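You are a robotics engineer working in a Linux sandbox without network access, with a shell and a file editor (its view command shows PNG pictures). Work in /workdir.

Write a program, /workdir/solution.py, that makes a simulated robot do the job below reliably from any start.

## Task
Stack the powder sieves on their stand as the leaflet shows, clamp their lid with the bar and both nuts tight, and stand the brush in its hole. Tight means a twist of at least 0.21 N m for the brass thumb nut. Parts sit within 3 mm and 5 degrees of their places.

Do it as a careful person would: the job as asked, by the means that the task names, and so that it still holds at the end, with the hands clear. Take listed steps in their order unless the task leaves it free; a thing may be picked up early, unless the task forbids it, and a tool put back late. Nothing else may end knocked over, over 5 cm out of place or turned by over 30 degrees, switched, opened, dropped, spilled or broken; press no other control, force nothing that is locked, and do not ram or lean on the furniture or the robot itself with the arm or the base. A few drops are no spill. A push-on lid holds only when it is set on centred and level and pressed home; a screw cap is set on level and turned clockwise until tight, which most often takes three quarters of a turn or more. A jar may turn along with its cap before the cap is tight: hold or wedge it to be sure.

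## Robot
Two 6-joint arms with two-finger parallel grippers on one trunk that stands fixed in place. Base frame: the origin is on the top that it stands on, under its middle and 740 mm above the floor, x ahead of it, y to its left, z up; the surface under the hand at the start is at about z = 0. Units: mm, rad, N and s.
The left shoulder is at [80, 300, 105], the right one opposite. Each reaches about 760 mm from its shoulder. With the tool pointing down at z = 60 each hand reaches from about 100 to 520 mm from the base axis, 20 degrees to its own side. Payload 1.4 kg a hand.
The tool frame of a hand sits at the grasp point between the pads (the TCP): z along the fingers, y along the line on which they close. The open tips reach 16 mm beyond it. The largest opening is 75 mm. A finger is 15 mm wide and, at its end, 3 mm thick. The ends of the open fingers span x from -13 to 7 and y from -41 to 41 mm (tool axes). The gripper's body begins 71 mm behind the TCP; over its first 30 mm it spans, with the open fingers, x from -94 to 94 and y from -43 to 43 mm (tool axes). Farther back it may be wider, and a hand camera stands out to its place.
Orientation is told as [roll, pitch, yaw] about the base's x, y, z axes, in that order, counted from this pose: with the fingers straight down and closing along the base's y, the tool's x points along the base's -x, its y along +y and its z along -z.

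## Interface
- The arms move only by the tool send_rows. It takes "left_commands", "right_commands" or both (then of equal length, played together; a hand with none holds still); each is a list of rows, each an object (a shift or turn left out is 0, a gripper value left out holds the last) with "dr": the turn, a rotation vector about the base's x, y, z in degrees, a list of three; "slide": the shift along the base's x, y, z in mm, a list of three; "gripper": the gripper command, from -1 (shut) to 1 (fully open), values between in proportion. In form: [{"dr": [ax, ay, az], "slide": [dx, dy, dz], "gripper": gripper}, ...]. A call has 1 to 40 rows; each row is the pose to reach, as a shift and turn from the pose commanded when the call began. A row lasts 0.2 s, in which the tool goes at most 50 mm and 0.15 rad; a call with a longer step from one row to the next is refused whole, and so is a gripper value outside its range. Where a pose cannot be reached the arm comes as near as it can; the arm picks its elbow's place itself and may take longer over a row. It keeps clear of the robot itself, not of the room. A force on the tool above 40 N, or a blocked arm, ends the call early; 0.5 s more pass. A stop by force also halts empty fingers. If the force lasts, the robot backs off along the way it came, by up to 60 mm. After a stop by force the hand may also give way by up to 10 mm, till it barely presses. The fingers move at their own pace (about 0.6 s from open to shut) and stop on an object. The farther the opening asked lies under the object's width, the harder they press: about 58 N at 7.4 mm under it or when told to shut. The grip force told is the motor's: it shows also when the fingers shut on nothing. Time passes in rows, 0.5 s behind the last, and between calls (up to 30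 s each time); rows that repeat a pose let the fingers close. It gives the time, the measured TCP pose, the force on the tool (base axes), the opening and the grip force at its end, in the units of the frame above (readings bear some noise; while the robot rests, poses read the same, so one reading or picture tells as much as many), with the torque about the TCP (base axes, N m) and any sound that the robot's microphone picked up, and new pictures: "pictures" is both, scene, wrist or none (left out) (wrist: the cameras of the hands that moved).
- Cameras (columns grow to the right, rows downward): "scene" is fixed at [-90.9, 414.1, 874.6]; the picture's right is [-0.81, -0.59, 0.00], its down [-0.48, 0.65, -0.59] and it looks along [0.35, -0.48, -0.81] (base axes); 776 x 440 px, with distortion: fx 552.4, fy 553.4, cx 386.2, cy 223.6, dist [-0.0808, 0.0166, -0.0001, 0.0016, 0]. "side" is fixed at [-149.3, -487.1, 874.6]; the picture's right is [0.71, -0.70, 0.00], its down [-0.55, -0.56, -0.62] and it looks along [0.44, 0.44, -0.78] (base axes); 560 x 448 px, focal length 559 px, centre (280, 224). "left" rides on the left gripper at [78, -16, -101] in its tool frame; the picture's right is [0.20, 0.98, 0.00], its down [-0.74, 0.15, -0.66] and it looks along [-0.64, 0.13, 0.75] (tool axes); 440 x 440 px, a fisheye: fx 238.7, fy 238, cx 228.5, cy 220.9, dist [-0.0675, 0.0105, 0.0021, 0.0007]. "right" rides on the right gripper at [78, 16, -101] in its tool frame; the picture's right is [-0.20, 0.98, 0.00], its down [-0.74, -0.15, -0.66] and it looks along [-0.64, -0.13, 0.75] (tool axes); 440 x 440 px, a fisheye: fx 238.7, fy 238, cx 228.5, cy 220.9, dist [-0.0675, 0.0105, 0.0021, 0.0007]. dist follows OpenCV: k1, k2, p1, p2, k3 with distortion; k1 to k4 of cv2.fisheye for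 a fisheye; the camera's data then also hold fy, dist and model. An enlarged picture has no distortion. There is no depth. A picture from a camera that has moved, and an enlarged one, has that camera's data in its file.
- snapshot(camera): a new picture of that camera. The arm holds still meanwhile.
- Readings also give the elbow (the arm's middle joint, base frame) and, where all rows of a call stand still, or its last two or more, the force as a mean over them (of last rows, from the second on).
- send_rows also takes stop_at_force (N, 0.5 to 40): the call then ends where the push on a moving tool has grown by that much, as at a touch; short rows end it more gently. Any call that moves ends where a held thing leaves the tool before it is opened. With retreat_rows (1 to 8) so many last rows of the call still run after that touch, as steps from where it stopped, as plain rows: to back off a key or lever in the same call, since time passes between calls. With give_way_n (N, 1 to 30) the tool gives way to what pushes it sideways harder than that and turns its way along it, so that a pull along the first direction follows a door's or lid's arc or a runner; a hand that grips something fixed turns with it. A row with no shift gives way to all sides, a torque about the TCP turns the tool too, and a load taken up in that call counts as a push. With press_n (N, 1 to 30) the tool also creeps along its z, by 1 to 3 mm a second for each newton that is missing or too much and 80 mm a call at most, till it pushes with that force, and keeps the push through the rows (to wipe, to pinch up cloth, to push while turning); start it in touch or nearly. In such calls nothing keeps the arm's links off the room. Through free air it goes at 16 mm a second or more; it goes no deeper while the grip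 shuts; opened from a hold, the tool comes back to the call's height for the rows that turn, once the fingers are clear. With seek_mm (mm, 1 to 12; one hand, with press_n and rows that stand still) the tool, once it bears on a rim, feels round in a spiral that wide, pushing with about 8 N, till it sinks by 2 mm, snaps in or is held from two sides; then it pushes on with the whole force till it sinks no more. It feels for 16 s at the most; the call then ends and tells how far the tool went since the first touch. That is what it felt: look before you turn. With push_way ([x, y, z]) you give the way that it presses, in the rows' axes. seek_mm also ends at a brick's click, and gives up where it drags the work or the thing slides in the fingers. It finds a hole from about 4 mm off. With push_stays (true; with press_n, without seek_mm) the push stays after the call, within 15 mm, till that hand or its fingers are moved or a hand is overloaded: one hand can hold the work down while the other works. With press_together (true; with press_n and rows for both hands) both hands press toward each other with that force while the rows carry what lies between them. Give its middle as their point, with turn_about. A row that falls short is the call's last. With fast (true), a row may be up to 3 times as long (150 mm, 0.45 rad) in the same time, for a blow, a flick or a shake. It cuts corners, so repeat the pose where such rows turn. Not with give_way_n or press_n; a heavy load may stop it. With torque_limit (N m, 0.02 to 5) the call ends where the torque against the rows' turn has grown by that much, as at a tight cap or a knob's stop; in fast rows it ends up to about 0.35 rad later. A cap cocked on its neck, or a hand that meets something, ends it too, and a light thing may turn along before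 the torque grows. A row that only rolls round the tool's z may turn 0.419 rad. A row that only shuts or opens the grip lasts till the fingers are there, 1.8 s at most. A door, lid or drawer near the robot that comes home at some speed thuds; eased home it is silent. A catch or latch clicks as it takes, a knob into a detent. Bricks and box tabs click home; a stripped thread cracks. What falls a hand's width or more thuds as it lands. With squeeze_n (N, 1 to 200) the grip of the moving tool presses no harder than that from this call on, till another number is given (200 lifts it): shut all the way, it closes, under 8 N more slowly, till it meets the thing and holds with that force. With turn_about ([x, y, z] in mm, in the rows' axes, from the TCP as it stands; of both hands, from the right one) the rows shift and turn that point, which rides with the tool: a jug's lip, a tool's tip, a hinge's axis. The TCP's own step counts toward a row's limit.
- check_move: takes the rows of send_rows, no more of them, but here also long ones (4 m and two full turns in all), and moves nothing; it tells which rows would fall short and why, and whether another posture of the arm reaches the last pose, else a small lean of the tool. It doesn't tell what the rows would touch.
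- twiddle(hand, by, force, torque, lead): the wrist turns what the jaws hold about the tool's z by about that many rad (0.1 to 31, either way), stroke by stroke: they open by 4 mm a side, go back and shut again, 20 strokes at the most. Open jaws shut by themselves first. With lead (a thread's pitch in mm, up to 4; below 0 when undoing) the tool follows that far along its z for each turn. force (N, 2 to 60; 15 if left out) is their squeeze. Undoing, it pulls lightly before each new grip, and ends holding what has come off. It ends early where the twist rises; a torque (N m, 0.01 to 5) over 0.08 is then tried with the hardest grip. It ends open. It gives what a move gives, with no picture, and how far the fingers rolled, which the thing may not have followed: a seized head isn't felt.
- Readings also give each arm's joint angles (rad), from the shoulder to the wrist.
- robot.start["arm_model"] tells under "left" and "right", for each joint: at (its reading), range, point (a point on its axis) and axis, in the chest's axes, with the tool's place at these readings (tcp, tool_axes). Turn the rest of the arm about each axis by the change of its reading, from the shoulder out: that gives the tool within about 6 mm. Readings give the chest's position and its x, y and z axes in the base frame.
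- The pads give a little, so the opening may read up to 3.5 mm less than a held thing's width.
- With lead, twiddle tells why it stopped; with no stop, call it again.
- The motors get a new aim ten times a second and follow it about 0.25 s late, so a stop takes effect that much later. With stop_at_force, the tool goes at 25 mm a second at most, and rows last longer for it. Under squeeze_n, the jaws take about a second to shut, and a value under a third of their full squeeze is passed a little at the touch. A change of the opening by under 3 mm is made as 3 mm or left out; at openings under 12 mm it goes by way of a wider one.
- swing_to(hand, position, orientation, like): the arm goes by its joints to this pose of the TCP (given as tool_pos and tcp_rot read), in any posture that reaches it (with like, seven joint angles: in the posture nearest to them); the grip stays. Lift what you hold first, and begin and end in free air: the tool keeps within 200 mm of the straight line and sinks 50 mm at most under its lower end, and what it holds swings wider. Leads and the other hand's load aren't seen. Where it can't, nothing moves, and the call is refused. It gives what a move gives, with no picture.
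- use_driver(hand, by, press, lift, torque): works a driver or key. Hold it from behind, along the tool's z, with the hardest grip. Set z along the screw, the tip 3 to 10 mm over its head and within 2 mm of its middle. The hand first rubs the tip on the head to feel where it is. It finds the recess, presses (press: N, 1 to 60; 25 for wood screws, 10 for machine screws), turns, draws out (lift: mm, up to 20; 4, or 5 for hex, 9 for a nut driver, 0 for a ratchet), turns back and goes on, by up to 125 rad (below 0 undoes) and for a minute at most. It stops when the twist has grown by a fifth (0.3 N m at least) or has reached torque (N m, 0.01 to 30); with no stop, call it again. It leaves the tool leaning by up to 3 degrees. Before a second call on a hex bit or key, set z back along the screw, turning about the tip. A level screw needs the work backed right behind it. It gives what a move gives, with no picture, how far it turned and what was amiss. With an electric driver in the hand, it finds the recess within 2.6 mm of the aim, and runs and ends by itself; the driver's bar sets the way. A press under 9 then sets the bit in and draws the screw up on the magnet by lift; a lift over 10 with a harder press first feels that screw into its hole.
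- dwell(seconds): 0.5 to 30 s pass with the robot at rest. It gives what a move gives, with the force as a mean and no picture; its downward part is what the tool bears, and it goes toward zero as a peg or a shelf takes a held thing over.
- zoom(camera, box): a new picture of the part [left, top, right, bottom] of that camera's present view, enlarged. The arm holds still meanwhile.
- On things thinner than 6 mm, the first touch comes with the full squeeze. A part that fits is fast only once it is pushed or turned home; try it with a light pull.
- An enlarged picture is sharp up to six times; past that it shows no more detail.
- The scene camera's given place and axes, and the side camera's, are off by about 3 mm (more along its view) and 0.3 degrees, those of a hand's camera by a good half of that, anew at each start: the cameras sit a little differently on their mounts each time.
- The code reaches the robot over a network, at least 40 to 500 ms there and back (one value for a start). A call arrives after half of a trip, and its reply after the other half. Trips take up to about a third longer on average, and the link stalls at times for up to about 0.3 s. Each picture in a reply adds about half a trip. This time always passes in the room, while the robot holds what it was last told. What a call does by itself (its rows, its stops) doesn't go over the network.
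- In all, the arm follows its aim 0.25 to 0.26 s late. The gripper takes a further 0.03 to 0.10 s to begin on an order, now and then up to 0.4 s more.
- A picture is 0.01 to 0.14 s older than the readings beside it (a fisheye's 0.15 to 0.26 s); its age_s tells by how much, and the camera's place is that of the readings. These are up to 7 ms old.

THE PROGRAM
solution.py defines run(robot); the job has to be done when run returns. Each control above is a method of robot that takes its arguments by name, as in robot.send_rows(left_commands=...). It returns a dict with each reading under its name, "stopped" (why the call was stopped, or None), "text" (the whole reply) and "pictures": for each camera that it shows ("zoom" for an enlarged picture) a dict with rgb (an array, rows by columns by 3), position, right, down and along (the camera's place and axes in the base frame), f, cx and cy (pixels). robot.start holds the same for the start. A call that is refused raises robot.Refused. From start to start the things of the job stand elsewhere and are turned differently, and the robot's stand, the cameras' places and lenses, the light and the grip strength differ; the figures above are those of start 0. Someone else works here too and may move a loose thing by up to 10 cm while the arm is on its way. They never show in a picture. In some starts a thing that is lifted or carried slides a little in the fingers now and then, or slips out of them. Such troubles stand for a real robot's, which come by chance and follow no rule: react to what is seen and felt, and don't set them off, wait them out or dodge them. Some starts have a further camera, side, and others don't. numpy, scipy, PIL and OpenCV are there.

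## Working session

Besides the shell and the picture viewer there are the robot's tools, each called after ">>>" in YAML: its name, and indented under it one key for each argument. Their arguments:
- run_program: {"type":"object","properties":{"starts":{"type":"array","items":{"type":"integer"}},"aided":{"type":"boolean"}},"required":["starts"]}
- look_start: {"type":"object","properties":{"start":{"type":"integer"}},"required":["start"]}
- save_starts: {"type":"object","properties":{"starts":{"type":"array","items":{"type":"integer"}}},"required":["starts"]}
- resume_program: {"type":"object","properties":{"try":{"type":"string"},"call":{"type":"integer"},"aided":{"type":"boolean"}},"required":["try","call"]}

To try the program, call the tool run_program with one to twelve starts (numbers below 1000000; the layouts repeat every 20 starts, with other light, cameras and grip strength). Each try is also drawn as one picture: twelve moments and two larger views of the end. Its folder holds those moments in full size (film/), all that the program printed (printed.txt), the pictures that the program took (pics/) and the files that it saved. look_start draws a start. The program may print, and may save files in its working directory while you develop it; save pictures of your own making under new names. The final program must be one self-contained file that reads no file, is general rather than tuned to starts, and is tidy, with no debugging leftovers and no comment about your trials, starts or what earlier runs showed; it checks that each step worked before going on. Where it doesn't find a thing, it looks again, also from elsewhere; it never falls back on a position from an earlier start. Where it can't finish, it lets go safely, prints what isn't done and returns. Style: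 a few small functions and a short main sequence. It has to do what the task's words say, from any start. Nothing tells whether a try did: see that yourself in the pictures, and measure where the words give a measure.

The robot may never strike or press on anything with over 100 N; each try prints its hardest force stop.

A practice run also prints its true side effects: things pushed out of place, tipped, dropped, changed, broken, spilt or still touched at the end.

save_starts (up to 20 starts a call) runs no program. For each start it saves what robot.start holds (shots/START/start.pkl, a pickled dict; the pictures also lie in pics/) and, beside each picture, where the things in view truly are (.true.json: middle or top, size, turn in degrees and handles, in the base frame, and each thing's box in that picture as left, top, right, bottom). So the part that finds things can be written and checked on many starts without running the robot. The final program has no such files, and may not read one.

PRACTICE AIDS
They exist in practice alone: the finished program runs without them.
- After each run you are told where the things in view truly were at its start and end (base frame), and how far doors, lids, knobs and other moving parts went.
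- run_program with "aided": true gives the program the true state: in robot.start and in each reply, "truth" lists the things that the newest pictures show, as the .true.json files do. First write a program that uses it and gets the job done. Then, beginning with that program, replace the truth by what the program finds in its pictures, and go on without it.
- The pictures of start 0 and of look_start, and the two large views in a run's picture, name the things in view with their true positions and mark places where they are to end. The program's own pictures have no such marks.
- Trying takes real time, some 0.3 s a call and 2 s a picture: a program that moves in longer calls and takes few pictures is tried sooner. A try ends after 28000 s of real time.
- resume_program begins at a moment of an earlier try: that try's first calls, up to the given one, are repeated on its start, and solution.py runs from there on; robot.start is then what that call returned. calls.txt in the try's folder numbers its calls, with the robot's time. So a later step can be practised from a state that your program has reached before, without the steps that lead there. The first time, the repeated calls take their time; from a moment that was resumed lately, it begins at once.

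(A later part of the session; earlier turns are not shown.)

```bash
cd /workdir && cat src/1_geometry.py src/2_vision.py
```

```text
"""Stack the powder sieves, clamp their lid with the bar and both nuts, and stand the brush in its hole.

Places are given in the stand's frame: the origin lies on the table under the seat, y runs along the two
rods and z is up. Each arm learns its joint errors from its camera's views of the stand, and each grasp
and placement is measured with that camera just before it is made.
"""
from collections import namedtuple
from contextlib import suppress
from functools import lru_cache
from itertools import product

import cv2
import numpy as np
from numpy.linalg import inv, norm
from scipy.optimize import least_squares, linear_sum_assignment
from scipy.spatial import cKDTree
from scipy.spatial.transform import Rotation

X, Y, Z = np.eye(3)
CHANCE = np.random.default_rng(0)
DOWN = np.diag([-1.0, 1.0, -1.0])
BOARD_TOP, PLATE_TOP, ROD_TOP, RODS = 12.0, 32.0, 223.0, (55.0, -55.0)
SEAT, PITCH, THREAD_TOP, BRUSH_HOLE = 34.0, 20.0, 215.0, (-22.0, -88.0, 14.0)


class Trouble(Exception):
    """A step did not work out."""


class NoWay(Trouble):
    """A move cannot be made, and was not begun."""


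# ---------------------------------------------------------------- geometry

def pose(place=(0, 0, 0), axes=np.eye(3)):
    T = np.eye(4)
    T[:3, :3], T[:3, 3] = axes, place
    return T


def rot(vector):
    return Rotation.from_rotvec(vector).as_matrix()


def rotvec(axes):
    return Rotation.from_matrix(np.reshape(axes, (-1, 3, 3))).as_rotvec().reshape(np.shape(axes)[:-1])


def turn(axis, degrees):
    return pose(axes=rot(np.asarray(axis, float) * np.radians(degrees)))


def moved(x):
    return pose(x[:3], rot(x[3:]))


def lift(height):
    return pose(Z * height)


def apply(T, points):
    return np.asarray(points, float) @ T[:3, :3].T + T[:3, 3]


def unit(v):
    return v / np.maximum(norm(v, axis=-1, keepdims=True), 1e-9)


def difference(A, B):
    """The shift and turn that lead from pose B to pose A."""
    return np.concatenate([A[..., :3, 3] - B[..., :3, 3],
                           rotvec(A[..., :3, :3] @ np.swapaxes(B[..., :3, :3], -1, -2))], -1)


def tilt(T):
    return np.degrees(np.arccos(np.clip(T[2, 2], -1, 1)))


def hand_pose(place, yaw, lean):
    """A tool pose; with a positive lean the fingers point away from the camera's side."""
    return pose(place) @ turn(Z, yaw) @ turn(Y, -lean) @ pose(axes=DOWN)


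def path(corners, step):
    """Evenly spaced points along a line through the corners, and its direction at each."""
    corners = np.array(corners, float)
    lengths = np.r_[0, np.cumsum(norm(np.diff(corners, axis=0), axis=1))]
    at = np.linspace(0, lengths[-1], 2 * max(len(corners) // 4 + 2, int(lengths[-1] / step)) + 1)
    points = np.stack([np.interp(at, lengths, c) for c in corners.T], 1)
    return points[1::2], unit(points[2::2] - points[:-2:2])


def bearings(degrees):
    return np.c_[np.cos(np.radians(degrees)), np.sin(np.radians(degrees))]


class Prism(namedtuple('Prism', 'x y a b r foot top sides', defaults=[64])):
    """An upright solid whose outline is a rectangle with half sizes a and b and corners of radius r."""

    def rim(self, z):
        ways = bearings((np.arange(self.sides + 1) + 0.5) * 360 / self.sides)
        corners = self[:2] + np.sign(ways) * (self.a - self.r, self.b - self.r) + self.r * ways
        return np.c_[corners, [z] * len(ways)]

    def flanks(self, eye):
        """The two upright lines that bound it as seen from the eye."""
        if abs(eye[0] - self.x) < self.a + 5 and abs(eye[1] - self.y) < self.b + 5:
            return []
        foot, top = self.rim(self.foot), self.rim(self.top)
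        aside = np.angle((foot - eye) @ (1, 1j, 0) / complex(self.x - eye[0], self.y - eye[1]))
        return [(foot[i], top[i]) for i in (aside.argmin(), aside.argmax())]

    def hides(self, points, eye):
        x, y, a, b, r, foot, top, sides = self
        faces = np.vstack([np.pad(bearings(np.arange(0, 180, 15)), ((0, 0), (0, 1))), Z])
        half = np.r_[abs(faces[:-1]) @ (a - r, b - r, 0) + r * np.cos(np.pi / sides), (top - foot) / 2] - 0.3
        rates = (eye - points) @ faces.T + 1e-9
        middle, spread = ((x, y, (foot + top) / 2) - points) @ faces.T / rates, half / abs(rates)
        return np.maximum((middle - spread).max(1), 0) < np.minimum((middle + spread).min(1), 1)

    def distance(self, points):
        def outside(u, v):
            return np.where((u > 0) & (v > 0), np.hypot(u, v), np.maximum(u, v))

        x, y, z = np.moveaxis(points, -1, 0)
        aside = outside(abs(x - self.x) - self.a + self.r, abs(y - self.y) - self.b + self.r) - self.r
        return outside(aside, np.maximum(self.foot - z, z - self.top))


def drum(r, foot, top, x=0, y=0, sides=64):
    return Prism(x, y, r, r, r, foot, top, sides)


def ring(r, z, x=0, y=0):
    return drum(r, z, z, x, y).rim(z)


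class Shape:
    """Prisms and the lines that show on them. Blanks take up room and hide things, but are not looked for.

    Where the share `sure` of its outline is found in a picture, it is taken to be there.
    """

    def __init__(self, solids, lines=(), blanks=(), step=2.0, sure=0.5):
        self.outlined, self.solids, self.step, self.sure = solids, [*solids, *blanks], step, sure
        rims = [solid.rim(z) for solid in solids for z in (solid.foot, solid.top)]
        self.lines = [path(corners, step) for corners in [*rims, *lines]]
        self.points = np.vstack([points for points, _ in self.lines])

    def edges(self, eye):
        """Points and directions of the edges that show from the eye."""
        flanks = [path(ends, self.step) for solid in self.outlined for ends in solid.flanks(eye)]
        points, ways = map(np.vstack, zip(*self.lines, *flanks))
        seen = ~np.any([solid.hides(points, eye) for solid in self.solids] + [np.zeros(len(points))], 0)
        return points[seen], ways[seen]

    def distance(self, points):
        return np.min([solid.distance(points) for solid in self.solids], 0)


@lru_cache
def stand_shape(*load):
    """The stand with these prisms on it. The sieves among them are looked for as long as the stack is open."""
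    rods = [drum(3.9, PLATE_TOP, ROD_TOP - 1.1, y=y) for y in RODS]
    lines = [ring(r, z, y=y) for y in RODS for r, z in ((3.9, 201), (2.8, ROD_TOP))]
    lines += [ring(6.3, PLATE_TOP, *BRUSH_HOLE[:2]), ring(28, PLATE_TOP)]
    lines += [] if load else [ring(28, 39.5), ring(25, 39.5)]
    shown, unseen = (load, ()) if len(load) <= len(SIEVES) else ((), load)
    return Shape([PLATE, *rods, *shown], lines, [drum(28, PLATE_TOP, 39.5), *unseen])


BOARD, PLATE = Prism(70, -15, 160, 315, 0, -999, BOARD_TOP), Prism(0, -15, 45, 95, 5, BOARD_TOP, PLATE_TOP)
SIEVE = Shape([drum(28, 6, 26)], [ring(25, 26)], sure=0.62)
LID = Shape([drum(27.9, 5.8, 8.8), drum(9.9, 9.8, 24.9)], [ring(27, 10)], [drum(23.5, 0, 6), drum(26.8, 6, 10)], sure=0.62)
NUT = Shape([drum(14, 5, 16, sides=12), drum(8.4, 0.3, 5.5)], [ring(4.2, 16)], step=1, sure=0.55)
BAR = Shape([Prism(0, 0, 70, 12, 5, 0.4, 7.9)], [ring(4.9, 7.9, x) for x in RODS] * 3, step=1.5, sure=0.68)
BRUSH = Shape([drum(5.9, 0, 61), drum(6.4, 61, 73)], [ring(6.1, 97)], [drum(6.1, 73, 97)], step=1.5, sure=0.45)
FINGERS = Shape([], [np.array(ends) * (1, k, 1) for k in (-1, 1) for ends in (
    [(-8.8, 37.5, 12), (-37.3, 37.5, -28)], [(-3, 37.5, 14.8), (5, 37.5, 14.8)],
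    [(7, 40.3, 12), (7, 42.25, -4)], [(7, 43.55, -10), (7, 57.6, -45)])], step=1)

# How a part is taken: a spot on it and where that lies in the tool's frame, the openings for letting go and
# holding, the openings that tell of a hold, and the tool's leans and yaws against the part.
Grip = namedtuple('Grip', 'spot point free hold gaps leans yaws')
ROUND = range(-180, 180, 15)
FROM_WITHIN = Grip((0, 0, 26), (-3, 0, 1.5), 24, 46, (30, 42), (5, 12, 20, 28, 35), ROUND)
BY_WALL = [Grip((0, y, 26), (-4, 0, 6), 28, 0, (1.5, 13), (-30, -15, 0, 20, 40), ROUND) for y in (-26, 26)]
BY_KNOB = Grip((0, 0, 21), (0, 0, 10), 42, 0, (15, 23), (-30, -20, 5, 15, 25, 30, 35, 40, 45), ROUND)
BY_FLATS = Grip((0, 0, 13), (0, 0, 10), 46, 0, (23, 30), (-25, 5, 25, 30, 35, 40), ROUND)
BY_SIDES = Grip((0, 0, 5), (0, 0, 10), 46, 0, (19, 27), (20, 35, 40, 45, 50), (0, 180))
BY_HANDLE = Grip((0, 0, 46), (-1, 0, 11), 36, 0, (7, 17), (45, 50, 55), ROUND)

# How a part goes to its goal: the offsets that it passes, the height from which it is lowered, the tool's
# yaws there, the points that have to line up, and the prisms that stand for it afterwards.
Route = namedtuple('Route', 'goal way hover yaws keys prisms')
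FRONT, MIDDLE = range(-60, 61, 15), [(0, 0, 0)]


def onto_stack(level, *prisms):
    way = [(x, 0, 22) for x in (-85, -55, -28, 0)]
    return Route(lift(SEAT + PITCH * level), way, 9, FRONT, MIDDLE, prisms)


# A part: its shape, how far its turn is in doubt, a patch on it (x points to the eye) and that patch's colour
# against the board's, its grips (the first is for the route) and its route.
Part = namedtuple('Part', 'shape spin patch colour grips route')
WALLS = {'pan': (0.37, 0.38, 0.41), 'white': (0.68, 0.69, 0.71), 'blue': (0.05, 0.16, 0.39), 'yellow': (0.6, 0.45, 0.01),
         'green': (0.05, 0.28, 0.12), 'red': (0.38, 0.05, 0.03), 'black': (0.04, 0.04, 0.04)}
SIEVES, NUTS = tuple(WALLS), ('left nut', 'right nut')
PARTS = {name: Part(SIEVE, 0.01, ring(25, 21)[20:44], WALLS[name], [FROM_WITHIN, *BY_WALL],
                    onto_stack(k, drum(28, 40 + PITCH * k, 60 + PITCH * k))) for k, name in enumerate(SIEVES)}
PARTS['lid'] = Part(LID, 0.01, ring(6, 25), (0.29, 0.3, 0.33), [BY_KNOB], onto_stack(7, drum(28, 180, 184), drum(10, 184, 200)))
PARTS['bar'] = Part(BAR, 0.05, ring(8, 8), (0.73, 0.74, 0.77), [BY_SIDES], Route(
    lift(200), [(0, 0, 55), (0, 0, 33)], 27, (-90, 90), [(x, 0, 0) for x in RODS], [Prism(0, 0, 12, 70, 5, 200, 208)]))
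for nut, y in zip(NUTS, RODS):
    PARTS[nut] = Part(NUT, 0.15, ring(9, 16), (0.72, 0.55, 0.17), [BY_FLATS], Route(
        pose((0, y, THREAD_TOP)), [(0, 0, 40), (0, 0, 18)], 11, ROUND, MIDDLE, [drum(14, 210, 231, y=y)]))
PARTS['brush'] = Part(BRUSH, 0.01, path([(5.9, 0, 30), (5.9, 0, 58)], 2)[0], (0.55, 0.31, 0.14), [BY_HANDLE], Route(
    pose(BRUSH_HOLE), [(0, 0, 55), (0, 0, 29)], 21, ROUND, MIDDLE, [drum(8.5, 14, 111, *BRUSH_HOLE[:2])]))

# ---------------------------------------------------------------- seeing

class View:
    """A hand camera's picture together with the camera's pose."""

    def __init__(self, picture, camera):
        self.lens, self.camera, self.eye = picture, camera, camera[:3, 3]
        self.image = cv2.GaussianBlur(picture['rgb'].astype(np.float32), (0, 0), 0.7)
        self.directions, self.depth = None, np.pad(np.full(np.subtract(self.image.shape[:2], 8), 1e4, np.float32), 4)
        if picture.get('model') == 'fisheye':
            rows, columns = np.indices(self.depth.shape)
            self.depth[np.hypot(columns - picture['cx'], rows - picture['cy']) > picture['f'] * 0.98] = 0

    def without(self, *clouds):
        """Leave out what lies behind these clouds of points."""
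        for cloud in clouds:
            hull = cv2.convexHull(np.int32(np.clip(self.project(cloud), -3e4, 3e4)))
            cover = cv2.fillConvexPoly(np.full_like(self.depth, 1e4), hull, norm(cloud - self.eye, axis=1).min())
            self.depth = np.minimum(self.depth, cover)
        return self

    def project(self, points):
        x, y, z = np.moveaxis((np.asarray(points, float) - self.eye) @ self.camera[:3, :3], -1, 0)
        if self.lens.get('model') == 'fisheye':
            r = np.maximum(np.hypot(x, y), 1e-9)
            angle = np.arctan2(r, z)
            gain = angle * np.polyval([*self.lens['dist'][::-1], 1], angle ** 2) / r
        else:
            gain = 1 / np.maximum(z, 1e-3)
        return np.stack([self.lens['cx'] + self.lens['f'] * gain * x,
                         self.lens['cy'] + self.lens.get('fy', self.lens['f']) * gain * y], -1) - 0.5

    def shows(self, points):
        pixels = np.clip(self.project(points).round(), 0, np.subtract(self.depth.shape[::-1], 1)).astype(int)
        return self.depth[pixels[..., 1], pixels[..., 0]] > norm(points - self.eye, axis=-1)

    def sample(self, pixels, image=None):
        return cv2.remap(self.image if image is None else image, np.float32(pixels), None, cv2.INTER_LINEAR,
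                         borderMode=cv2.BORDER_REPLICATE)

    def outline(self, shape, T):
        """The shape's visible edge points, with their pixels, normals and weights in the picture."""
        points, ways = shape.edges(apply(inv(T), self.eye))
        points, ways = apply(T, points), ways @ T[:3, :3].T
        pixels = self.project(points)
        seen, along = self.shows(points), unit(self.project(points + 0.2 * ways) - pixels)
        weights = norm(np.cross(ways, unit(points - self.eye)), axis=1)[seen]
        return points[seen], pixels[seen], along[seen, ::-1] * (1, -1), weights / max(weights.sum(), 1)

    def edges_near(self, pixels, normals, reach):
        """Offsets and strengths of the picture's edges along each normal."""
        steps = np.arange(-reach - 2, reach + 3)
        track = pixels[:, None] + steps[:, None] * normals[:, None]
        aside = 1.5 * normals[:, None, ::-1] * (1, -1)
        left, right = self.sample(track + aside), self.sample(track - aside)
        colour = (left + right + self.sample(track)) / 3
        slope = norm(colour[:, 2:] - colour[:, :-2], axis=2) / 2
        before, here, after = slope[:, :-2], slope[:, 1:-1], slope[:, 2:]
        straight = norm(left - right, axis=2)[:, 2:-2] < 1.5 * here
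        peak = (here >= before) & (here > after) & (here > 1.2) & straight
        offsets = steps[2:-2] + peak * 0.5 * (before - after) / np.minimum(before - 2 * here + after, -1e-9)
        return offsets, peak * here / (here + 1 + 0.015 * colour[:, 2:-2].mean(2))

    def fit(self, shape, T, slack, frame=None, start=None, reaches=(12, 8, 5, 3, 2, 2)):
        """Move the shape onto the picture's edges; gives its pose and the share of its outline that is found.

        The slack tells how far it is likely to be shifted along, and turned about, the axes of the frame.
        """
        frame, prior = T if frame is None else frame, np.array(slack, float) ** -2
        rest = inv(frame) @ T
        x = np.zeros(6) if start is None else difference(inv(frame) @ start @ inv(rest), pose())
        for reach in reaches:
            points, pixels, normals, weights = self.outline(shape, frame @ moved(x) @ rest)
            if len(points) < 20:
                return T, 0.0
            offsets, strengths = self.edges_near(pixels, normals, reach)
            shift = np.stack([((self.project(points + 0.1 * a) - pixels) * normals).sum(1) * 10
                              for a in frame[:3, :3].T], 1)
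            J, step = np.c_[shift, np.cross(apply(inv(frame), points) - x[:3], shift)], np.zeros(6)
            rows = np.arange(len(points))
            for width in reach * np.array([0.6, 0.45, 0.35, 0.3]):
                match = strengths * np.exp(-0.5 * ((offsets - (J @ step)[:, None]) / width) ** 2)
                best = match.argmax(1)
                weighed = 60 * J.T * weights * match[rows, best] / width ** 2
                step = np.linalg.solve(weighed @ J + np.diag(prior), weighed @ offsets[rows, best] - prior * x)
            x = x + step
        found = (strengths * np.exp(-0.5 * (offsets - (J @ step)[:, None]) ** 2)).max(1) @ weights
        return frame @ moved(x) @ rest, found - 0.004 * prior @ x ** 2

    def edge_field(self):
        """The edges' doubled direction at each pixel, of length 1 where they are clear."""
        if self.directions is None:
            field = ((cv2.Sobel(self.image, -1, 1, 0) + 1j * cv2.Sobel(self.image, -1, 0, 1)) ** 2).sum(2)
            field *= (self.depth > 90) / (abs(field) + (8 + 0.12 * self.image.mean(2)) ** 2)
            self.directions = cv2.GaussianBlur(np.float32(np.dstack([field.real, field.imag])), (0, 0), 1.5)
        return self.directions

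    def scan(self, shape, poses):
        """How well the worst half of the shape's outline matches the picture at each of these poses."""
        eyes = unit(np.einsum('nij,ni->nj', poses[:, :3, :3], self.eye - poses[:, :3, 3]))
        aspects, members = np.unique(np.round(4 * eyes) @ (1, 16, 256), return_index=True, return_inverse=True)[1:]
        scores = np.zeros(len(poses))
        for i, first in enumerate(aspects):
            points, ways = shape.edges(300 * eyes[first])
            T, every = poses[members == i], 1 + len(points) // 50
            pixels, ahead = (self.project(p[::every] @ np.swapaxes(T[:, :3, :3], 1, 2) + T[:, None, :3, 3])
                             for p in (points, points + ways))
            match = (self.sample(pixels, self.edge_field()) @ (1, -1j) * (unit(ahead - pixels) @ (1j, -1)) ** 2).real
            halves = (points - points.mean(0))[::every] @ np.transpose([X, -X, Y, -Y]) > 0
            scores[members == i] = (match @ halves / np.maximum(halves.sum(0), 1)).min(1)
        return scores

    def slide(self, shape, T, reach):
        """Swing the shape about the eye, by so many millimetres at most, to where its outline matches best."""
        points, pixels, normals, weights = self.outline(shape, T)
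        if len(points) < 20:
            return T
        middle = points.mean(0)
        reach = min(80, int(reach * self.lens['f'] / norm(middle - self.eye)))
        field = np.pad(self.edge_field(), ((reach, reach), (reach, reach), (0, 0)))
        doubled = np.float32(np.c_[normals[:, 0] ** 2 - normals[:, 1] ** 2, 2 * normals.prod(1)] * weights[:, None])
        every = 1 + len(points) // 150
        score = sum(field[y:y + 2 * reach + 1, x:x + 2 * reach + 1] @ way
                    for (x, y), way in zip(pixels[::every].round().astype(int), doubled[::every]))
        shift = np.array(np.unravel_index(score.argmax(), score.shape))[::-1] - reach
        across = np.linalg.svd([middle - self.eye])[2][1:]
        aside = np.linalg.solve((self.project(middle + across) - self.project(middle)).T, shift) @ across
        swing = rot(np.cross(unit(middle - self.eye), aside) / norm(middle - self.eye))
        return pose(self.eye - swing @ self.eye, swing) @ T

    def search(self, shape, T, slack, frame=None, tries=8):
        """The best of several fits that start from different poses within the slack."""
        frame = T if frame is None else frame
        best = self.fit(shape, T, slack, frame)
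        for x in np.vstack([np.zeros(6), CHANCE.normal(0, 0.8, (tries, 6)) * slack]):
            start = self.slide(shape, frame @ moved(x) @ inv(frame) @ T, 2 * max(slack))
            best = max(best, self.fit(shape, T, slack, frame, start), key=lambda found: found[1])
            if best[1] > 0.75:
                break
        return best

    def tint(self, part, T, white):
        """The colour of the part's patch against the given white."""
        x, y, _ = apply(inv(T), self.eye)
        pixels = self.project(apply(T @ turn(Z, np.degrees(np.arctan2(y, x))), part.patch))
        return np.percentile(self.sample(pixels[None])[0], 35, axis=0) / white
```

```bash
cd /workdir && cat src/3_arm.py src/4_room.py
```

```text
# ---------------------------------------------------------------- the arms

FRICTION = np.array([1.5, 1.5, 2.5, 6, 8, 8]) * 1e-3
FINGER_RIM = [(7, 16, 3), (7, -6, 5), (7, -52, 24), (7, -66, 24), (-94, -66, 24), (-94, -55, 24), (-60, -42, 19),
              (-44, -28, 14), (-25, -8, 6), (-6, 16, 3), (7, 16, 3)]


def hand_parts(gap):
    """Points that outline each finger and the gripper's body."""
    fingers = [[[(x, k * (gap / 2 + outer * thick), z) for x, z, thick in FINGER_RIM] for outer in (0, 1)]
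               + [[(7, k * (gap / 2 + 24), -53), (-90, k * (gap / 2 + 24), -53)]] for k in (-1, 1)]
    body = [[(x, y, z) for x, y in ((3, 42), (3, -42), (-90, -42), (-90, 42), (3, 42))] for z in (-68, -95)]
    return [np.array([p for rim in part for a, b in zip(rim, rim[1:]) for p in [a, *path([a, b], 7)[0]]])
            for part in fingers + [body]]


class Arm:
    """One arm: its kinematics, corrected by what its camera has seen, and its motions."""

    def __init__(self, robot, side):
        self.robot, self.side, self.sign = robot, side, 1 if side == 'left' else -1
        model, chest = robot.start['arm_model'][side], np.array(robot.start['chest position'])
        used = [i for i, axis in enumerate(model['axis']) if norm(axis) > 0.5]
        self.rest, self.limits = np.array(model['at'])[used], np.array(model['range'])[used].T
        self.pivots, self.axes = np.array(model['point'])[used] + chest, unit(np.array(model['axis'])[used])
        self.rest_tool = pose(model['tcp'] + chest, rot(rotvec(np.transpose(model['tool_axes']))))
        self.offsets, self.base = np.zeros(6), np.array([-270.0, -25.0, 0.0])
        self.sightings, self.bias, self.q, self.drift = [], np.zeros(6), self.rest, pose()
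        self.load, self.held, self.manner, self.trail = None, pose(), None, []
        self.other, self.white = None, np.array([205, 190, 165])
        self.read(robot.start)
        self.aim = self.reading
        self.lens = picture = robot.start['pictures'][side]
        axes = rot(rotvec(np.transpose([picture['right'], picture['down'], picture['along']])))
        self.mount = inv(self.reading) @ pose(picture['position'], axes)
        fingers, _ = View(picture, self.mount).fit(FINGERS, pose(), np.repeat([3, 0.001], 3), reaches=(8, 5, 3, 2))
        self.mount = inv(fingers) @ self.mount

    def read(self, reply):
        axes = Rotation.from_euler('xyz', reply[self.side + '_tcp_rot']).as_matrix() @ DOWN
        self.reply, self.reading = reply, pose(reply[self.side + '_tool_pos'], axes)
        self.q = self.solve(self.reading, self.q)[0]
        self.gap, self.force = reply[self.side + '_finger_gap'], np.array(reply[self.side + '_contact_force'])

    def chain(self, q):
        """The tool's pose as the motors tell it, and each joint's place and axis."""
        T, pivots, axes = np.broadcast_to(np.eye(4), q.shape[:-1] + (4, 4)), [], []
        for i, (pivot, axis) in enumerate(zip(self.pivots, self.axes)):
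            pivots.append(T[..., :3, :3] @ pivot + T[..., :3, 3])
            axes.append(T[..., :3, :3] @ axis)
            angle, cross = (q[..., i] - self.rest[i])[..., None, None], np.cross(np.eye(3), axis)
            screw = np.zeros((4, 4))
            screw[:3, :3], screw[:3, 3] = cross, -cross @ pivot
            T = T @ (np.eye(4) + np.sin(angle) * screw + (1 - np.cos(angle)) * screw @ screw)
        return T @ self.rest_tool, np.stack(pivots, -2), np.stack(axes, -2)

    def solve(self, T, q):
        for _ in range(40):
            at, pivots, axes = self.chain(q)
            error = difference(T, at) * np.repeat([1, 200], 3)
            if abs(error).max() < 0.01:
                break
            J = np.concatenate([np.cross(axes, at[..., None, :3, 3] - pivots), 200 * axes], -1)
            step = np.linalg.solve(J @ np.swapaxes(J, -1, -2) + 20 * np.eye(6), J @ error[..., None])[..., 0]
            q = np.clip(q + step / np.maximum(1, abs(step).max(-1, keepdims=True) / 0.5),
                        self.limits[0] - 0.2, self.limits[1] + 0.2)
        return q, abs(error).max(-1) < 0.3

    def tool(self, q=None):
        """Where the tool truly is."""
        return self.drift @ pose(self.base) @ self.chain((self.q if q is None else q) + self.offsets)[0]

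    def joints(self, T):
        """Joint readings that bring the tool to T, and how far they stay from their limits."""
        T = inv(self.drift @ pose(self.base)) @ np.asarray(T)
        q = np.tile(self.rest, T.shape[:-2] + (1,))
        wrist = T[..., :3, 3] - 170 * T[..., :3, 2] - 44 * T[..., :3, 0] - self.pivots[0]
        q[..., 0] = np.arctan2(wrist[..., 1], wrist[..., 0]) * self.axes[0, 2]
        q[..., 5] = np.clip(-difference(T, self.chain(q)[0])[..., 5] * -self.axes[5, 2], -2, 2)
        q, reached = self.solve(T, q)
        q = q - self.offsets
        return q, np.where(reached, np.minimum(q - self.limits[0], self.limits[1] - q).min(-1), -1)

    def learn(self, stand):
        """Refit the joint errors and the base's place to a new sighting of the stand."""
        self.sightings.append((self.q, inv(stand) @ self.tool()))
        q, seen = map(np.array, zip(*self.sightings))

        def misfit(x):
            errors = difference(pose(x[6:]) @ self.chain(q + x[:6])[0], seen) / np.repeat([1.5, 0.005], 3)
            return np.r_[errors.ravel(), x[:6] / [0.05, 0.04, 0.04, 0.04, 0.04, 0.05], x[8] / 3]

        x = least_squares(misfit, np.r_[self.offsets, self.base], loss='soft_l1', f_scale=2).x
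        self.offsets, self.base = x[:6], x[6:]

    def look(self, points=None, margin=0):
        """A picture of the hand's camera, enlarged on the points and a margin round them if any are given."""
        camera = self.tool() @ self.mount
        if points is None:
            picture = self.robot.snapshot(camera=self.side)['pictures'][self.side]
        else:
            size = self.lens['rgb'].shape[1::-1]
            pixels = np.clip(View(self.lens, camera).project(points), 0, size)
            margin *= self.lens['f'] / norm(points - camera[:3, 3], axis=1).mean()
            middle, half = (pixels.min(0) + pixels.max(0)) / 2, max(np.ptp(pixels, axis=0).max() / 2 + margin, 30)
            box = np.clip([middle - half, middle + half], 0, size).astype(int)
            picture = self.robot.zoom(camera=self.side, box=box.ravel().tolist())['pictures']['zoom']
        hands = [apply(arm.tool(), part) for arm in (self, self.other) for part in hand_parts(arm.gap)]
        return View(picture, camera).without(*(part for part in hands if apply(inv(camera), part)[:, 2].max() > 50))

    def rows(self, poses):
        steps = difference(np.array(poses), self.aim)
        return [{'slide': step[:3].tolist(), 'dr': np.degrees(step[3:]).tolist()} for step in steps]

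    def send(self, poses, grip=None, **options):
        """Command poses as the motors tell them; tells whether a stop that was asked for ended the motion."""
        for first in range(0, len(poses), 40):
            part = poses[first:first + 40]
            rows = self.rows(part)
            if grip is not None:
                rows[0]['gripper'] = float(np.clip(grip / 37.5 - 1, -1, 1))
            self.read(self.robot.send_rows(**{self.side + '_commands': rows}, **options))
            self.aim, stopped = part[-1], self.reply['stopped']
            if stopped or 'short' in self.reply['text']:
                self.aim = self.reading
                if stopped and 'asked' in stopped:
                    return True
                raise Trouble(stopped or 'the arm fell short')
        return False

    def track(self, corners, step=30):
        """Poses to command for a way through these joint angles, each joint led by its friction."""
        way, last = [], self.q
        lag = self.solve(self.aim, self.q)[0] - self.q
        if abs(lag).max() > 0.03:
            way += list(self.q + np.linspace(lag, 0 * lag, 2 + int(abs(lag).max() / 0.04))[1:])
        for q in corners:
            ends = self.chain(np.linspace(last, q, 5))[0]
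            moves = difference(ends[1:], ends[:-1])
            count = 1 + int(4 * max(norm(moves[:, :3], axis=1).max() / step, norm(moves[:, 3:], axis=1).max() / 0.11))
            lead = FRICTION * np.clip((q - last) / 0.002, -1, 1)
            way += list(np.linspace(last, q, count + 1)[1:] + lead + self.bias)
            last = q
        return list(self.chain(np.clip(way + way[-1:], self.limits[0] + 0.005, self.limits[1] - 0.005))[0])

    def follow(self, corners, step=30, **options):
        return self.send(self.track(corners, step), **options)

    def settle(self, T, within=0.6, step=30, **options):
        """Go to T and work off what the soft joints leave over."""
        q, margin = self.joints(T)
        if margin < 0:
            raise Trouble('out of reach')
        for _ in range(6):
            self.follow([q], step, **options)
            error = difference(self.tool(), T)
            if norm(error[:3]) < within and norm(error[3:]) < within / 60:
                break
            self.bias = np.clip(self.bias + 0.35 * (q - self.q), -0.05, 0.05)

    def glide(self, T, step, **options):
        """Go straight to T, by so many millimetres a row."""
        start = self.tool()
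        move = difference(T, start)
        shares = np.linspace(0, 1, 2 + int(norm(move[:3]) / 15))[1:]
        q, margin = self.joints([pose(start[:3, 3] + k * move[:3], rot(k * move[3:]) @ start[:3, :3]) for k in shares])
        if margin.min() < 0:
            raise Trouble('out of reach')
        return self.follow(q, step, **options)

    def advance(self, way, within=1):
        """Go on to the last pose of this way, and keep the way in mind."""
        self.trail = list(way)
        self.settle(way[-1], within, 10)

    def back_out(self):
        way, self.trail = self.trail[::-1], []
        if way:
            self.follow(self.joints(way)[0], 10)

    def grip(self, gap, **options):
        self.send([self.aim] * 3, grip=gap, **options)

    def holds(self):
        return self.manner.gaps[0] < self.gap < self.manner.gaps[1]

    def body(self, q, gap):
        """Balls that outline the hand, its load and the forearm at these joint angles."""
        T, pivots, _ = self.chain(q)
        camera = np.array([84, -17 * self.sign, -108])
        points = hand_parts(gap) + ([apply(self.held, PARTS[self.load].shape.points[::5])] if self.load else [])
        balls = np.vstack([np.pad(np.vstack(points), ((0, 0), (0, 1))), [(*camera, 21)],
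                           [(-44, 0, z, 33) for z in range(-100, -200, -20)],
                           [(*p, 7) for p in path([(-15, 0, -125), camera], 12)[0]]])
        hand = np.einsum('...ij,mj->...mi', T[..., :3, :3], balls[:, :3]) + T[..., None, :3, 3]
        links = np.moveaxis(np.vstack([np.linspace(pivots[..., i, :], pivots[..., i + 1, :], n)
                                       for i, n in ((2, 9), (3, 3))]), 0, -2)
        return np.concatenate([hand, links], -2), np.r_[balls[:, 3], [42] * 12], pivots

    def placed(self, q, gap):
        """The same balls where they truly are."""
        points, radii, _ = self.body(q + self.offsets, gap)
        return apply(self.drift, points + self.base), radii

    def carrying(self, T):
        """The tool's pose that brings the held part to T."""
        return T @ inv(self.held)

    def beside(self, x, y, z, yaw, lean):
        """A tool pose that is given in the robot's frame as for the left arm."""
        return pose(self.base) @ hand_pose((x, y * self.sign, z), yaw * self.sign, lean)

    def high(self, q):
        """Joint angles that hold the hand high up on the same bearing."""
        return np.array([q[0], -0.35, 1.2, 1.3, q[4], q[5]])

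    def check(self, corners):
        """The robot's own word on whether it can go this way."""
        poses = self.track(corners)
        rows = self.rows(poses[::-1][::1 + len(poses) // 40][::-1])
        return self.robot.check_move(**{self.side + '_commands': rows})['text']

    def can_reach(self, *corners):
        return 'fall short' not in self.check([self.high(self.q), self.high(corners[0]), *corners])


# ---------------------------------------------------------------- the room

FURNITURE = [(Shape([BOARD, *(Prism(0, y - 15, 999, 300, 0, 0, 120) for y in (-880, 880))], step=999), pose()),
             (Shape([Prism(100, 0, 100, 330, 0, -50, 285)], step=999), pose((246, 0, 0)) @ turn(Y, 20))]
MOUNTS = Shape([drum(50, 0, 50), drum(42, 0, 130, -8), drum(45, 0, 300, -50),
                drum(58, 0, 110, 60, 300), drum(58, 0, 110, 60, -300)])


class Room:
    """The two arms, what stands where, and the ways between it."""

    def __init__(self, robot):
        self.arms = left, right = Arm(robot, 'left'), Arm(robot, 'right')
        left.other, right.other, self.robot = right, left, robot
        self.stand, self.stack, self.last_seen = pose(), [], None
        self.loose, self.things, self.tints = list(PARTS), {}, {}

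    def lost(self):
        return [name for name in self.loose if name not in (*self.things, *(arm.load for arm in self.arms))]

    def clearance(self, arm, q, gap, skip=(), others=()):
        """The least room between the arm at these joint angles and anything else, the robot included."""
        points, radii = arm.placed(q, gap)
        solids = FURNITURE + [(stand_shape(*self.stack), self.stand)] * ('stand' not in skip)
        solids += [(PARTS[name].shape, T) for name, T in self.things.items() if name not in skip]
        gaps = [points[..., 2] - (100 if self.lost() else 0)] + [shape.distance(apply(inv(T), points)) for shape, T in solids]
        balls, sizes = arm.other.placed(np.array([arm.other.q, *others]), arm.other.gap)
        for size in np.unique(sizes):
            gaps.append(cKDTree(balls[:, sizes == size].reshape(-1, 3)).query(points, 1, 0.05, 2, 160)[0] - size - 25)
        points, _, pivots = arm.body(q, gap)
        hand, bone = points - pivots[..., 1:2, :], unit(pivots[..., 2:3, :] - pivots[..., 1:2, :])
        aside = norm(hand - np.maximum((hand * bone).sum(-1, keepdims=True), 0) * bone, axis=-1) - 52
        aside[..., -12:] = np.inf
        return (np.min(gaps + [aside, MOUNTS.distance(points)], 0) - radii).min(-1)

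    def ease(self, arm, poses, gap, spare=0, **options):
        """How easily the hand takes each row of these poses: its least room and joint margin."""
        q, margin = arm.joints(poses)
        merit = margin.min(1) * 120
        good = merit > 0
        if good.any():
            merit[good] = np.minimum(merit[good], self.clearance(arm, q[good], gap, **options).min(1) + 5 - spare)
        return merit

    def travel(self, arm, T, grip=None):
        """Bring the tool to T, by way of one or two other places if something is in the way."""
        arm.drift = pose()
        start, (goal, margin), gap = arm.q, arm.joints(T), max(arm.gap, grip or 0)
        ends = self.clearance(arm, np.array([start, goal]), gap)
        if min(ends[1], margin) < 0 or not arm.can_reach(goal):
            raise NoWay('there is no room for the hand')

        def free(way):
            q = np.vstack([np.linspace(a, b, 2 + int(abs(a - b).max() / 0.04)) for a, b in zip(way, way[1:])])
            need = np.minimum(25, np.minimum(ends[0] + 20 * norm(q - start, axis=1),
                                             ends[1] + 20 * norm(q - goal, axis=1)) - 2)
            return all((self.clearance(arm, q[k::4], gap) > need[k::4]).all() for k in range(min(4, len(q))))

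        def via(near):
            pull = CHANCE.uniform(0, 1, 6) * CHANCE.uniform(0, 1)
            q = near + pull * (arm.high(near) - near) + CHANCE.normal(0, 0.08, 6)
            return np.clip(q, arm.limits[0] + 0.05, arm.limits[1] - 0.05)

        ways = [[start, via(start), via(goal), goal] for _ in range(150)]
        ways += [[start, via(start + (goal - start) * CHANCE.uniform()), goal] for _ in range(100)]
        for way in sorted(ways + [[start, goal]], key=lambda way: norm(np.diff(way, axis=0), axis=1).sum()):
            if free(way) and 'fall short' not in arm.check(way[1:]):
                return arm.follow(way[1:], grip=grip)
        raise NoWay('there is no free way')

    def park(self, *arms):
        for arm in arms:
            arm.drift, home = pose(), arm.beside(300, 380, 280, 10, 35)
            if norm((arm.tool() - home)[:3, 3]) > 30:
                self.travel(arm, home)
```

```bash
cd /workdir && cat src/5_finding.py src/6_handling.py
```

```text
# ---------------------------------------------------------------- finding

RESTS = {BAR: [turn(Z, yaw) @ lift(8) for yaw in range(0, 180, 10)]}


def sight_stand(arm, view, guesses=((0, 0, 0),), doubt=1):
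    """Teach the arm its errors by a look at the stand, if that shows."""
    shape, slack = stand_shape(), np.repeat([10, 0.035], 3)
    T, share = max((view.search(shape, pose(at), doubt * slack, pose(at) @ lift(80), 2) for at in guesses),
                   key=lambda found: found[1])
    if share > 0.35:
        T, share = arm.look(apply(T, shape.points), 10).search(shape, T, slack, T @ lift(80))
        if share > 0.5:
            arm.learn(T)


def find_stand(arm):
    """Raise the hand and look about till the stand is seen."""
    arm.follow(arm.joints([arm.beside(395, 300, 165, 0, 8), arm.beside(350, 320, 290, 0, 35)])[0])
    for place in ((240, 200, 295, -45, 36), (250, 290, 280, -60, 33), (170, 170, 300, -25, 42), (330, 300, 290, -80, 36)):
        arm.follow([arm.joints(arm.beside(*place))[0]])
        sight_stand(arm, arm.look(), list(product((-30, 30), (-90, 0, 90), [0])), 3)
        if arm.sightings:
            return
    raise Trouble('the stand is not to be seen')


def table_top(room, step):
    """A grid of the spots where a loose part may lie."""
    base = room.arms[0].base * (1, 1, 0)
    spots = np.array(list(product(np.arange(50, 560, step), np.arange(-500, 500, step), [0]))) + base
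    return spots[(MOUNTS.distance(spots - base + 20 * Z) > 15) & (spots[:, 0] < 240)
                 & (stand_shape().distance(apply(inv(room.stand), spots + 45 * Z)) > 10)]


def resting(room, spots, rests):
    """The poses in which a part may lie at these spots: flat, or tipped over the board's edge."""
    beyond, *beside = (BOARD.distance(spots + step - 99 * Z) for step in (0, X, Y))
    hinges, edge = unit(np.c_[beyond - beside[1], beside[0] - beyond, 0 * beyond]), abs(beyond - 12) < 30
    on_plate = PLATE.distance(apply(inv(room.stand), spots + 22 * Z)) < 0
    places = [spots + np.outer(np.where(on_plate, PLATE_TOP, BOARD_TOP * (beyond < 5)), Z), *[spots[edge] + 8 * Z] * 2]
    poses = np.tile(pose(), (sum(map(len, places)), 1, 1))
    poses[:, :3, 3], poses[:, :3, :3] = np.vstack(places), rot(np.vstack([0 * hinges, 0.25 * hinges[edge], 0.47 * hinges[edge]]))
    return np.vstack([poses @ rest for rest in rests])


def in_sight(view, spots, tools=pose()):
    """Which spots show well in the view, when it is carried along with these poses."""
    rays = (tools @ view.camera)[..., None, :3, 3] - spots
    seen = view.shows((spots - tools[..., None, :3, 3]) @ tools[..., :3, :3])
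    return seen & (norm(rays, axis=-1) < 460) & (unit(rays)[..., 2] > 0.6)


def go_and_look(room, spots, weights):
    """Bring a hand to where its camera takes in the most of these spots; gives that arm."""
    options = []
    for arm in room.arms:
        arm.drift = pose()
        tools = arm.tool(CHANCE.uniform((-1.4, -0.9, 0.5, 0.7, 0.9, -1.9), (1.4, 0.8, 2, 1.48, 2.24, 1.9), (5000, 6)))
        x, y, z = (tools[:, :3, 3] - arm.base).T
        tools = tools[(x > 90) & (abs(y * arm.sign - 220) < 220) & (abs(z - 240) < 100) & ((tools @ arm.mount)[:, 2, 2] < -0.5)]
        cover = in_sight(View(arm.lens, arm.mount).without(*hand_parts(75)), spots, tools) @ weights
        best = np.argsort(-cover)[:60]
        options += [(cover[i], arm, tools[i]) for i in best[room.ease(arm, tools[best, None], 75, spare=20) > 8]]
    for _, arm, T in sorted(options, key=lambda option: -option[0])[:20]:
        with suppress(NoWay):
            room.travel(arm, T, grip=75)
            return arm
    raise Trouble('there is no place to look from')


def mismatch(name, shape, tint):
    """How ill a shape and colour suit the part; under 1 it may be that part."""
    error = np.log((tint + 0.05) / np.add(PARTS[name].colour, 0.05))
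    return np.hypot(error.mean() / 0.7, norm(error - error.mean()) / 0.5) + 9 * (shape is not PARTS[name].shape)


def candidates(room, arm, view, part):
    """Poses at which the picture seems to show a new part of this shape."""
    spots = table_top(room, 4)
    poses = resting(room, spots[in_sight(view, spots + 25 * Z)], RESTS.get(part.shape, [pose()]))
    scores = view.scan(part.shape, poses)
    for _ in range(10):
        if not scores.max(initial=0) > 0.15:
            return
        T = poses[scores.argmax()]
        scores[norm(poses[:, :3, 3] - T[:3, 3], axis=1) < 22] = 0
        T, share = view.fit(part.shape, T, (5, 5, 5, 0.06, 0.06, 2 * part.spin), reaches=(4, 3, 2, 2))
        if share > 0.8 * part.shape.sure and min(mismatch(name, part.shape, view.tint(part, T, arm.white)) for name in room.loose) < 1.3:
            yield T


def pick_out(room, arm, view):
    """Name the new parts that show in the view, each after a closer look."""
    board = table_top(room, 15) + BOARD_TOP * Z
    board = board[(BOARD.distance(board - 99 * Z) < -15) & view.shows(board)]
    if len(board) > 40:
        arm.white = np.percentile(view.sample(view.project(board)[None])[0], 60, axis=0)
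    found = [(T, PARTS[name].shape, room.tints[name]) for name, T in room.things.items()]
    for part in {PARTS[name].shape: PARTS[name] for name in room.lost()}.values():
        for T in candidates(room, arm, view, part):
            if all(shape.distance(apply(inv(other) @ T, part.shape.points.mean(0))) > 8 for other, shape, _ in found):
                close = arm.look(apply(T, part.shape.points), 14)
                T, share = close.search(part.shape, T, (5, 5, 5, 0.06, 0.06, part.spin), tries=4)
                if share > part.shape.sure:
                    found.append((T, part.shape, close.tint(part, T, arm.white)))
    costs = np.reshape([[mismatch(name, *look) + 1e-5 * norm((T - PARTS[name].route.goal)[:2, 3]) for name in room.loose]
                        for T, *look in found], (-1, len(room.loose)))
    pairs = [(room.loose[j], found[i]) for i, j in zip(*linear_sum_assignment(np.minimum(costs, 1))) if costs[i, j] < 1]
    room.things, room.tints = ({name: entry[k] for name, entry in pairs} for k in (0, 2))


def find(room):
    """Look over the table, first near where a part went missing, till all loose parts are found."""
    spots, near = table_top(room, 30) + 25 * Z, room.last_seen
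    weights = np.ones(len(spots)) if near is None else 0.02 + np.exp(-(norm((spots - near)[:, :2], axis=1) / 130) ** 2)
    for _ in range(30):
        if not room.lost():
            return
        arm = go_and_look(room, spots, weights)
        view = arm.look()
        if near is None and view.shows(stand_shape().points).mean() > 0.7:
            sight_stand(arm, view)
            view = arm.look()
        pick_out(room, arm, view)
        weights[in_sight(view, spots)] *= 0.15
    raise Trouble('not found: ' + ', '.join(room.lost()))


# ---------------------------------------------------------------- taking and placing

Plan = namedtuple('Plan', 'arm grip lean start goal')
FROM_ABOVE = [(0, 0, 45), (0, 0, 22)]


def grasp(grip, lean):
    """The tool's pose in the frame of a part that it holds."""
    return hand_pose(grip.spot, 0, lean) @ pose(-np.array(grip.point))


def along(T, way):
    """The poses that lie by these offsets beside T and up its own axis."""
    return np.array([pose((x, y, 0)) @ T @ lift(z) for x, y, z in way])


def way_to(name, T):
    route = PARTS[name].route
    return route.way if norm((T - route.goal)[:2, 3]) < 25 else FROM_ABOVE


def in_place(name, T):
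    return norm((T - PARTS[name].route.goal)[:3, 3] / (4, 4, 3.5)) < 1 and tilt(T) < 4


def best_turns(room, arm, hand, T, way, yaws, gap, skip=()):
    """The three turns of T at which the hand follows the way most easily, each with its ease."""
    turns = [T @ turn(Z, yaw) for yaw in yaws]
    merits = room.ease(arm, np.array([along(turned, [*way, (0, 0, 4)]) for turned in turns]) @ hand, gap, skip=skip)
    return [(merits[i], turns[i]) for i in np.argsort(-merits)[:3] if merits[i] > 7]


def plan(room, name, T, route=None):
    """An arm and grasp that suit the part at T, and the route if one is given."""
    options, way = [], way_to(name, T)
    for arm, grip in product(room.arms, PARTS[name].grips[:1 if route else None]):
        for lean in grip.leans:
            hand, gap = grasp(grip, lean), max(grip.free, grip.gaps[0] + 6)
            goals = best_turns(room, arm, hand, route.goal, route.way, route.yaws, gap, [name]) if route else [(40, None)]
            for put, goal in goals[:1]:
                options += [(min(take, put, 14) + 0.05 * (min(take, 40) + min(put, 40)), Plan(arm, grip, lean, start, goal))
                            for take, start in best_turns(room, arm, hand, T, way, grip.yaws, gap, [name])]
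    for _, option in sorted(options, key=lambda option: -option[0])[:12]:
        poses = along(option.start, [*way, (0, 0, 0)]) @ grasp(option.grip, option.lean)
        if option.arm.can_reach(*option.arm.joints(poses)[0]):
            return option


def free_spots(room):
    """Free spots on the board, the roomiest and the nearest to the robot's middle first."""
    spots = table_top(room, 35) + BOARD_TOP * Z
    solids = [(stand_shape(), room.stand), *((PARTS[name].shape, T) for name, T in room.things.items())]
    space = np.min([shape.distance(apply(inv(T), spots + 10 * Z)) for shape, T in solids], 0)
    merit = 3 * np.minimum(space, 70) - norm(spots - room.arms[0].base - 280 * X, axis=1)
    fit = (space > 42) & (BOARD.distance(spots - 99 * Z) < -32)
    return spots[fit][np.argsort(-merit[fit])]


def see(arm, shape, T, slack, frame=None, hidden=()):
    """The pose of a shape that is expected near T, from an enlarged picture."""
    view = arm.look(apply(T, shape.points), 6 + 2 * max(slack)).without(*hidden)
    T, share = view.search(shape, T, slack, frame)
    if share < 0.7 * shape.sure:
        raise Trouble('a part is not where it was expected')
    return T


def see_load(arm):
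    """Measure how the held part sits in the fingers."""
    part, T = PARTS[arm.load], arm.tool() @ arm.held
    if not arm.holds():
        raise Trouble('it has left the fingers')
    arm.held = inv(arm.tool()) @ see(arm, part.shape, T, (3, 1, 3, 0.02, 0.08, part.spin), T @ pose(arm.manner.spot))


def see_stand(room, arm):
    """Correct the arm's idea of where it is by a look at the stand."""
    loads = [apply(a.tool() @ a.held, PARTS[a.load].shape.points) for a in room.arms if a.load]
    seen = see(arm, stand_shape(*room.stack), room.stand, (6, 6, 6, 0.015, 0.015, 0.025), room.stand @ lift(120), loads)
    arm.drift = room.stand @ inv(seen) @ arm.drift


def close_in(room, name, arm, grip, lean, T):
    """Bring the open fingers to the part under the camera's eye and shut them; gives the part's pose."""
    part, way, hand, seen = PARTS[name], way_to(name, T), grasp(grip, lean), T
    room.travel(arm, along(T, way)[0] @ hand, grip=grip.free)
    arm.manner = grip
    for k, slack in enumerate([8] + [3] * (len(way) - 1), 1):
        arm.advance(along(T, way[:k]) @ hand)
        seen = see(arm, part.shape, seen, (slack, slack, slack, 0.04, 0.04, max(part.spin, 0.05)))
        T = seen @ moved(difference(inv(seen) @ T, pose()) * (0, 0, 0, 0, 0, grip.yaws is ROUND))
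    arm.advance(along(T, way) @ hand, 0.7)
    arm.settle(T @ hand, 1, 8)
    return T


def take(room, name, arm, grip, lean, start):
    close_in(room, name, arm, grip, lean, start)
    arm.grip(grip.hold, squeeze_n=200)
    if not arm.holds():
        raise Trouble('the grip missed')
    del room.things[name]
    arm.load, arm.held = name, inv(grasp(grip, lean))
    arm.back_out()
    see_load(arm)


def let_go(room, arm):
    room.things[arm.load], arm.load = arm.tool() @ arm.held, None
    arm.grip(arm.manner.free)
    arm.back_out()


def set_down(room, arm):
    """Lay the held part on the board, if possible where an arm can take it on to its goal."""
    name, grip = arm.load, arm.manner
    for choosy, spot in product((True, False), free_spots(room)[:20]):
        for _, goal in best_turns(room, arm, inv(arm.held), pose(spot), FROM_ABOVE, ROUND, grip.free)[:1]:
            if not choosy or plan(room, name, goal, PARTS[name].route):
                with suppress(NoWay):
                    room.travel(arm, arm.carrying(goal @ lift(45)))
                    see_load(arm)
                    arm.advance(arm.carrying(along(goal, [*FROM_ABOVE, (0, 0, 10)])))
                    arm.glide(arm.carrying(goal @ lift(-6)), 3, stop_at_force=8)
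                    return let_go(room, arm)
    raise Trouble('there is no place to lay it down')


def watch(room, arm, point, others):
    """Bring the other hand to where its camera sees the point from aside, clear of these tool poses."""
    eye, sight = arm.other, unit((point - (others[-1] @ arm.mount)[:3, 3])[:2])
    picks = CHANCE.uniform((-180, 15, -25, 0.25, -0.3, 190), (180, 55, 25, 0.55, 0.3, 390), (1500, 6))
    poses = np.array([hand_pose(point, yaw, lean) @ turn(X, roll) @ pose(far * unit((x, y, -0.9)) - eye.mount[:3, 3])
                      for yaw, lean, roll, x, y, far in picks])
    rays = (poses @ eye.mount)[:, :3, 3] - point
    merit = abs(unit(rays[:, :2]) @ (sight[1], -sight[0])) * 200 - picks[:, 5] * 0.25 - abs(unit(rays)[:, 2] - 0.45) * 150
    poses, eye.drift = poses[np.argsort(-merit)[:700]], pose()
    for T in poses[room.ease(eye, poses[:, None], eye.gap, spare=10, others=arm.joints(others)[0]) > 8][:8]:
        with suppress(NoWay):
            return room.travel(eye, T)
    raise Trouble('the other hand finds no place to look from')


def cross_check(room, arm, keys):
    """Where the held part is over the stand. Each camera is trusted across its line of sight alone."""
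    see_load(arm)
    for eye in (arm, arm.other):
        see_stand(room, eye)
    T = arm.tool() @ arm.held
    aside = see(arm.other, PARTS[arm.load].shape, T, (3, 3, 3, 0.02, 0.02, 0.03))
    rows, errors = [0.05 * X, 0.05 * Y, 5 * Z], [0, 0, 0]
    for (eye, seen), key in product(((arm, T), (arm.other, aside)), keys):
        across = unit(np.cross(Z, apply(T, key) - (eye.tool() @ eye.mount)[:3, 3]))
        rows.append([*across[:2], np.cross(T[:3, :3] @ key, across)[2]])
        errors.append(across @ (apply(seen, key) - apply(T, key)))
    x, y, spin = np.linalg.lstsq(rows, errors, rcond=None)[0]
    fused = pose(T[:3, 3] + (x, y, (aside - T)[2, 3] / 2), rot(spin * Z) @ T[:3, :3])
    arm.drift = fused @ inv(T) @ arm.drift
    return fused


def line_up(room, arm, goal, route):
    """Bring the held part down to just over its goal, till both cameras agree that it is in line."""
    for height in (route.way[-1][2], *[route.hover] * 4):
        arm.settle(arm.carrying(goal @ lift(height)), 0.6, 6)
        miss = apply(inv(goal) @ cross_check(room, arm, route.keys), route.keys) - route.keys
        if height == route.hover and norm(miss[:, :2], axis=1).max() < 1.8:
            return arm.settle(arm.carrying(goal @ lift(height)), 0.4, 6)
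    raise Trouble('it does not line up')


def put(room, arm, goal):
    """Set the held part in its place on the stand, with the other hand's camera looking on."""
    name, part = arm.load, PARTS[arm.load]
    way = part.route.way
    room.travel(arm, arm.carrying(along(goal, way)[0]))
    watch(room, arm, goal[:3, 3] + part.route.hover * Z, arm.carrying(along(goal, [*way, (0, 0, 0)])))
    see_load(arm)
    see_stand(room, arm)
    for k in range(len(way)):
        arm.advance(arm.carrying(along(goal, way[:k + 1])), 1.5)
    for _ in range(4):
        line_up(room, arm, goal, part.route)
        arm.glide(arm.carrying(goal @ lift(-1.5)), 2, stop_at_force=10)
        if in_place(name, cross_check(room, arm, part.route.keys)):
            let_go(room, arm)
            room.things[name] = see(arm.other, part.shape, goal, (2, 2, 2, 0.04, 0.04, part.spin))
            return
    raise Trouble('it does not go home')
```

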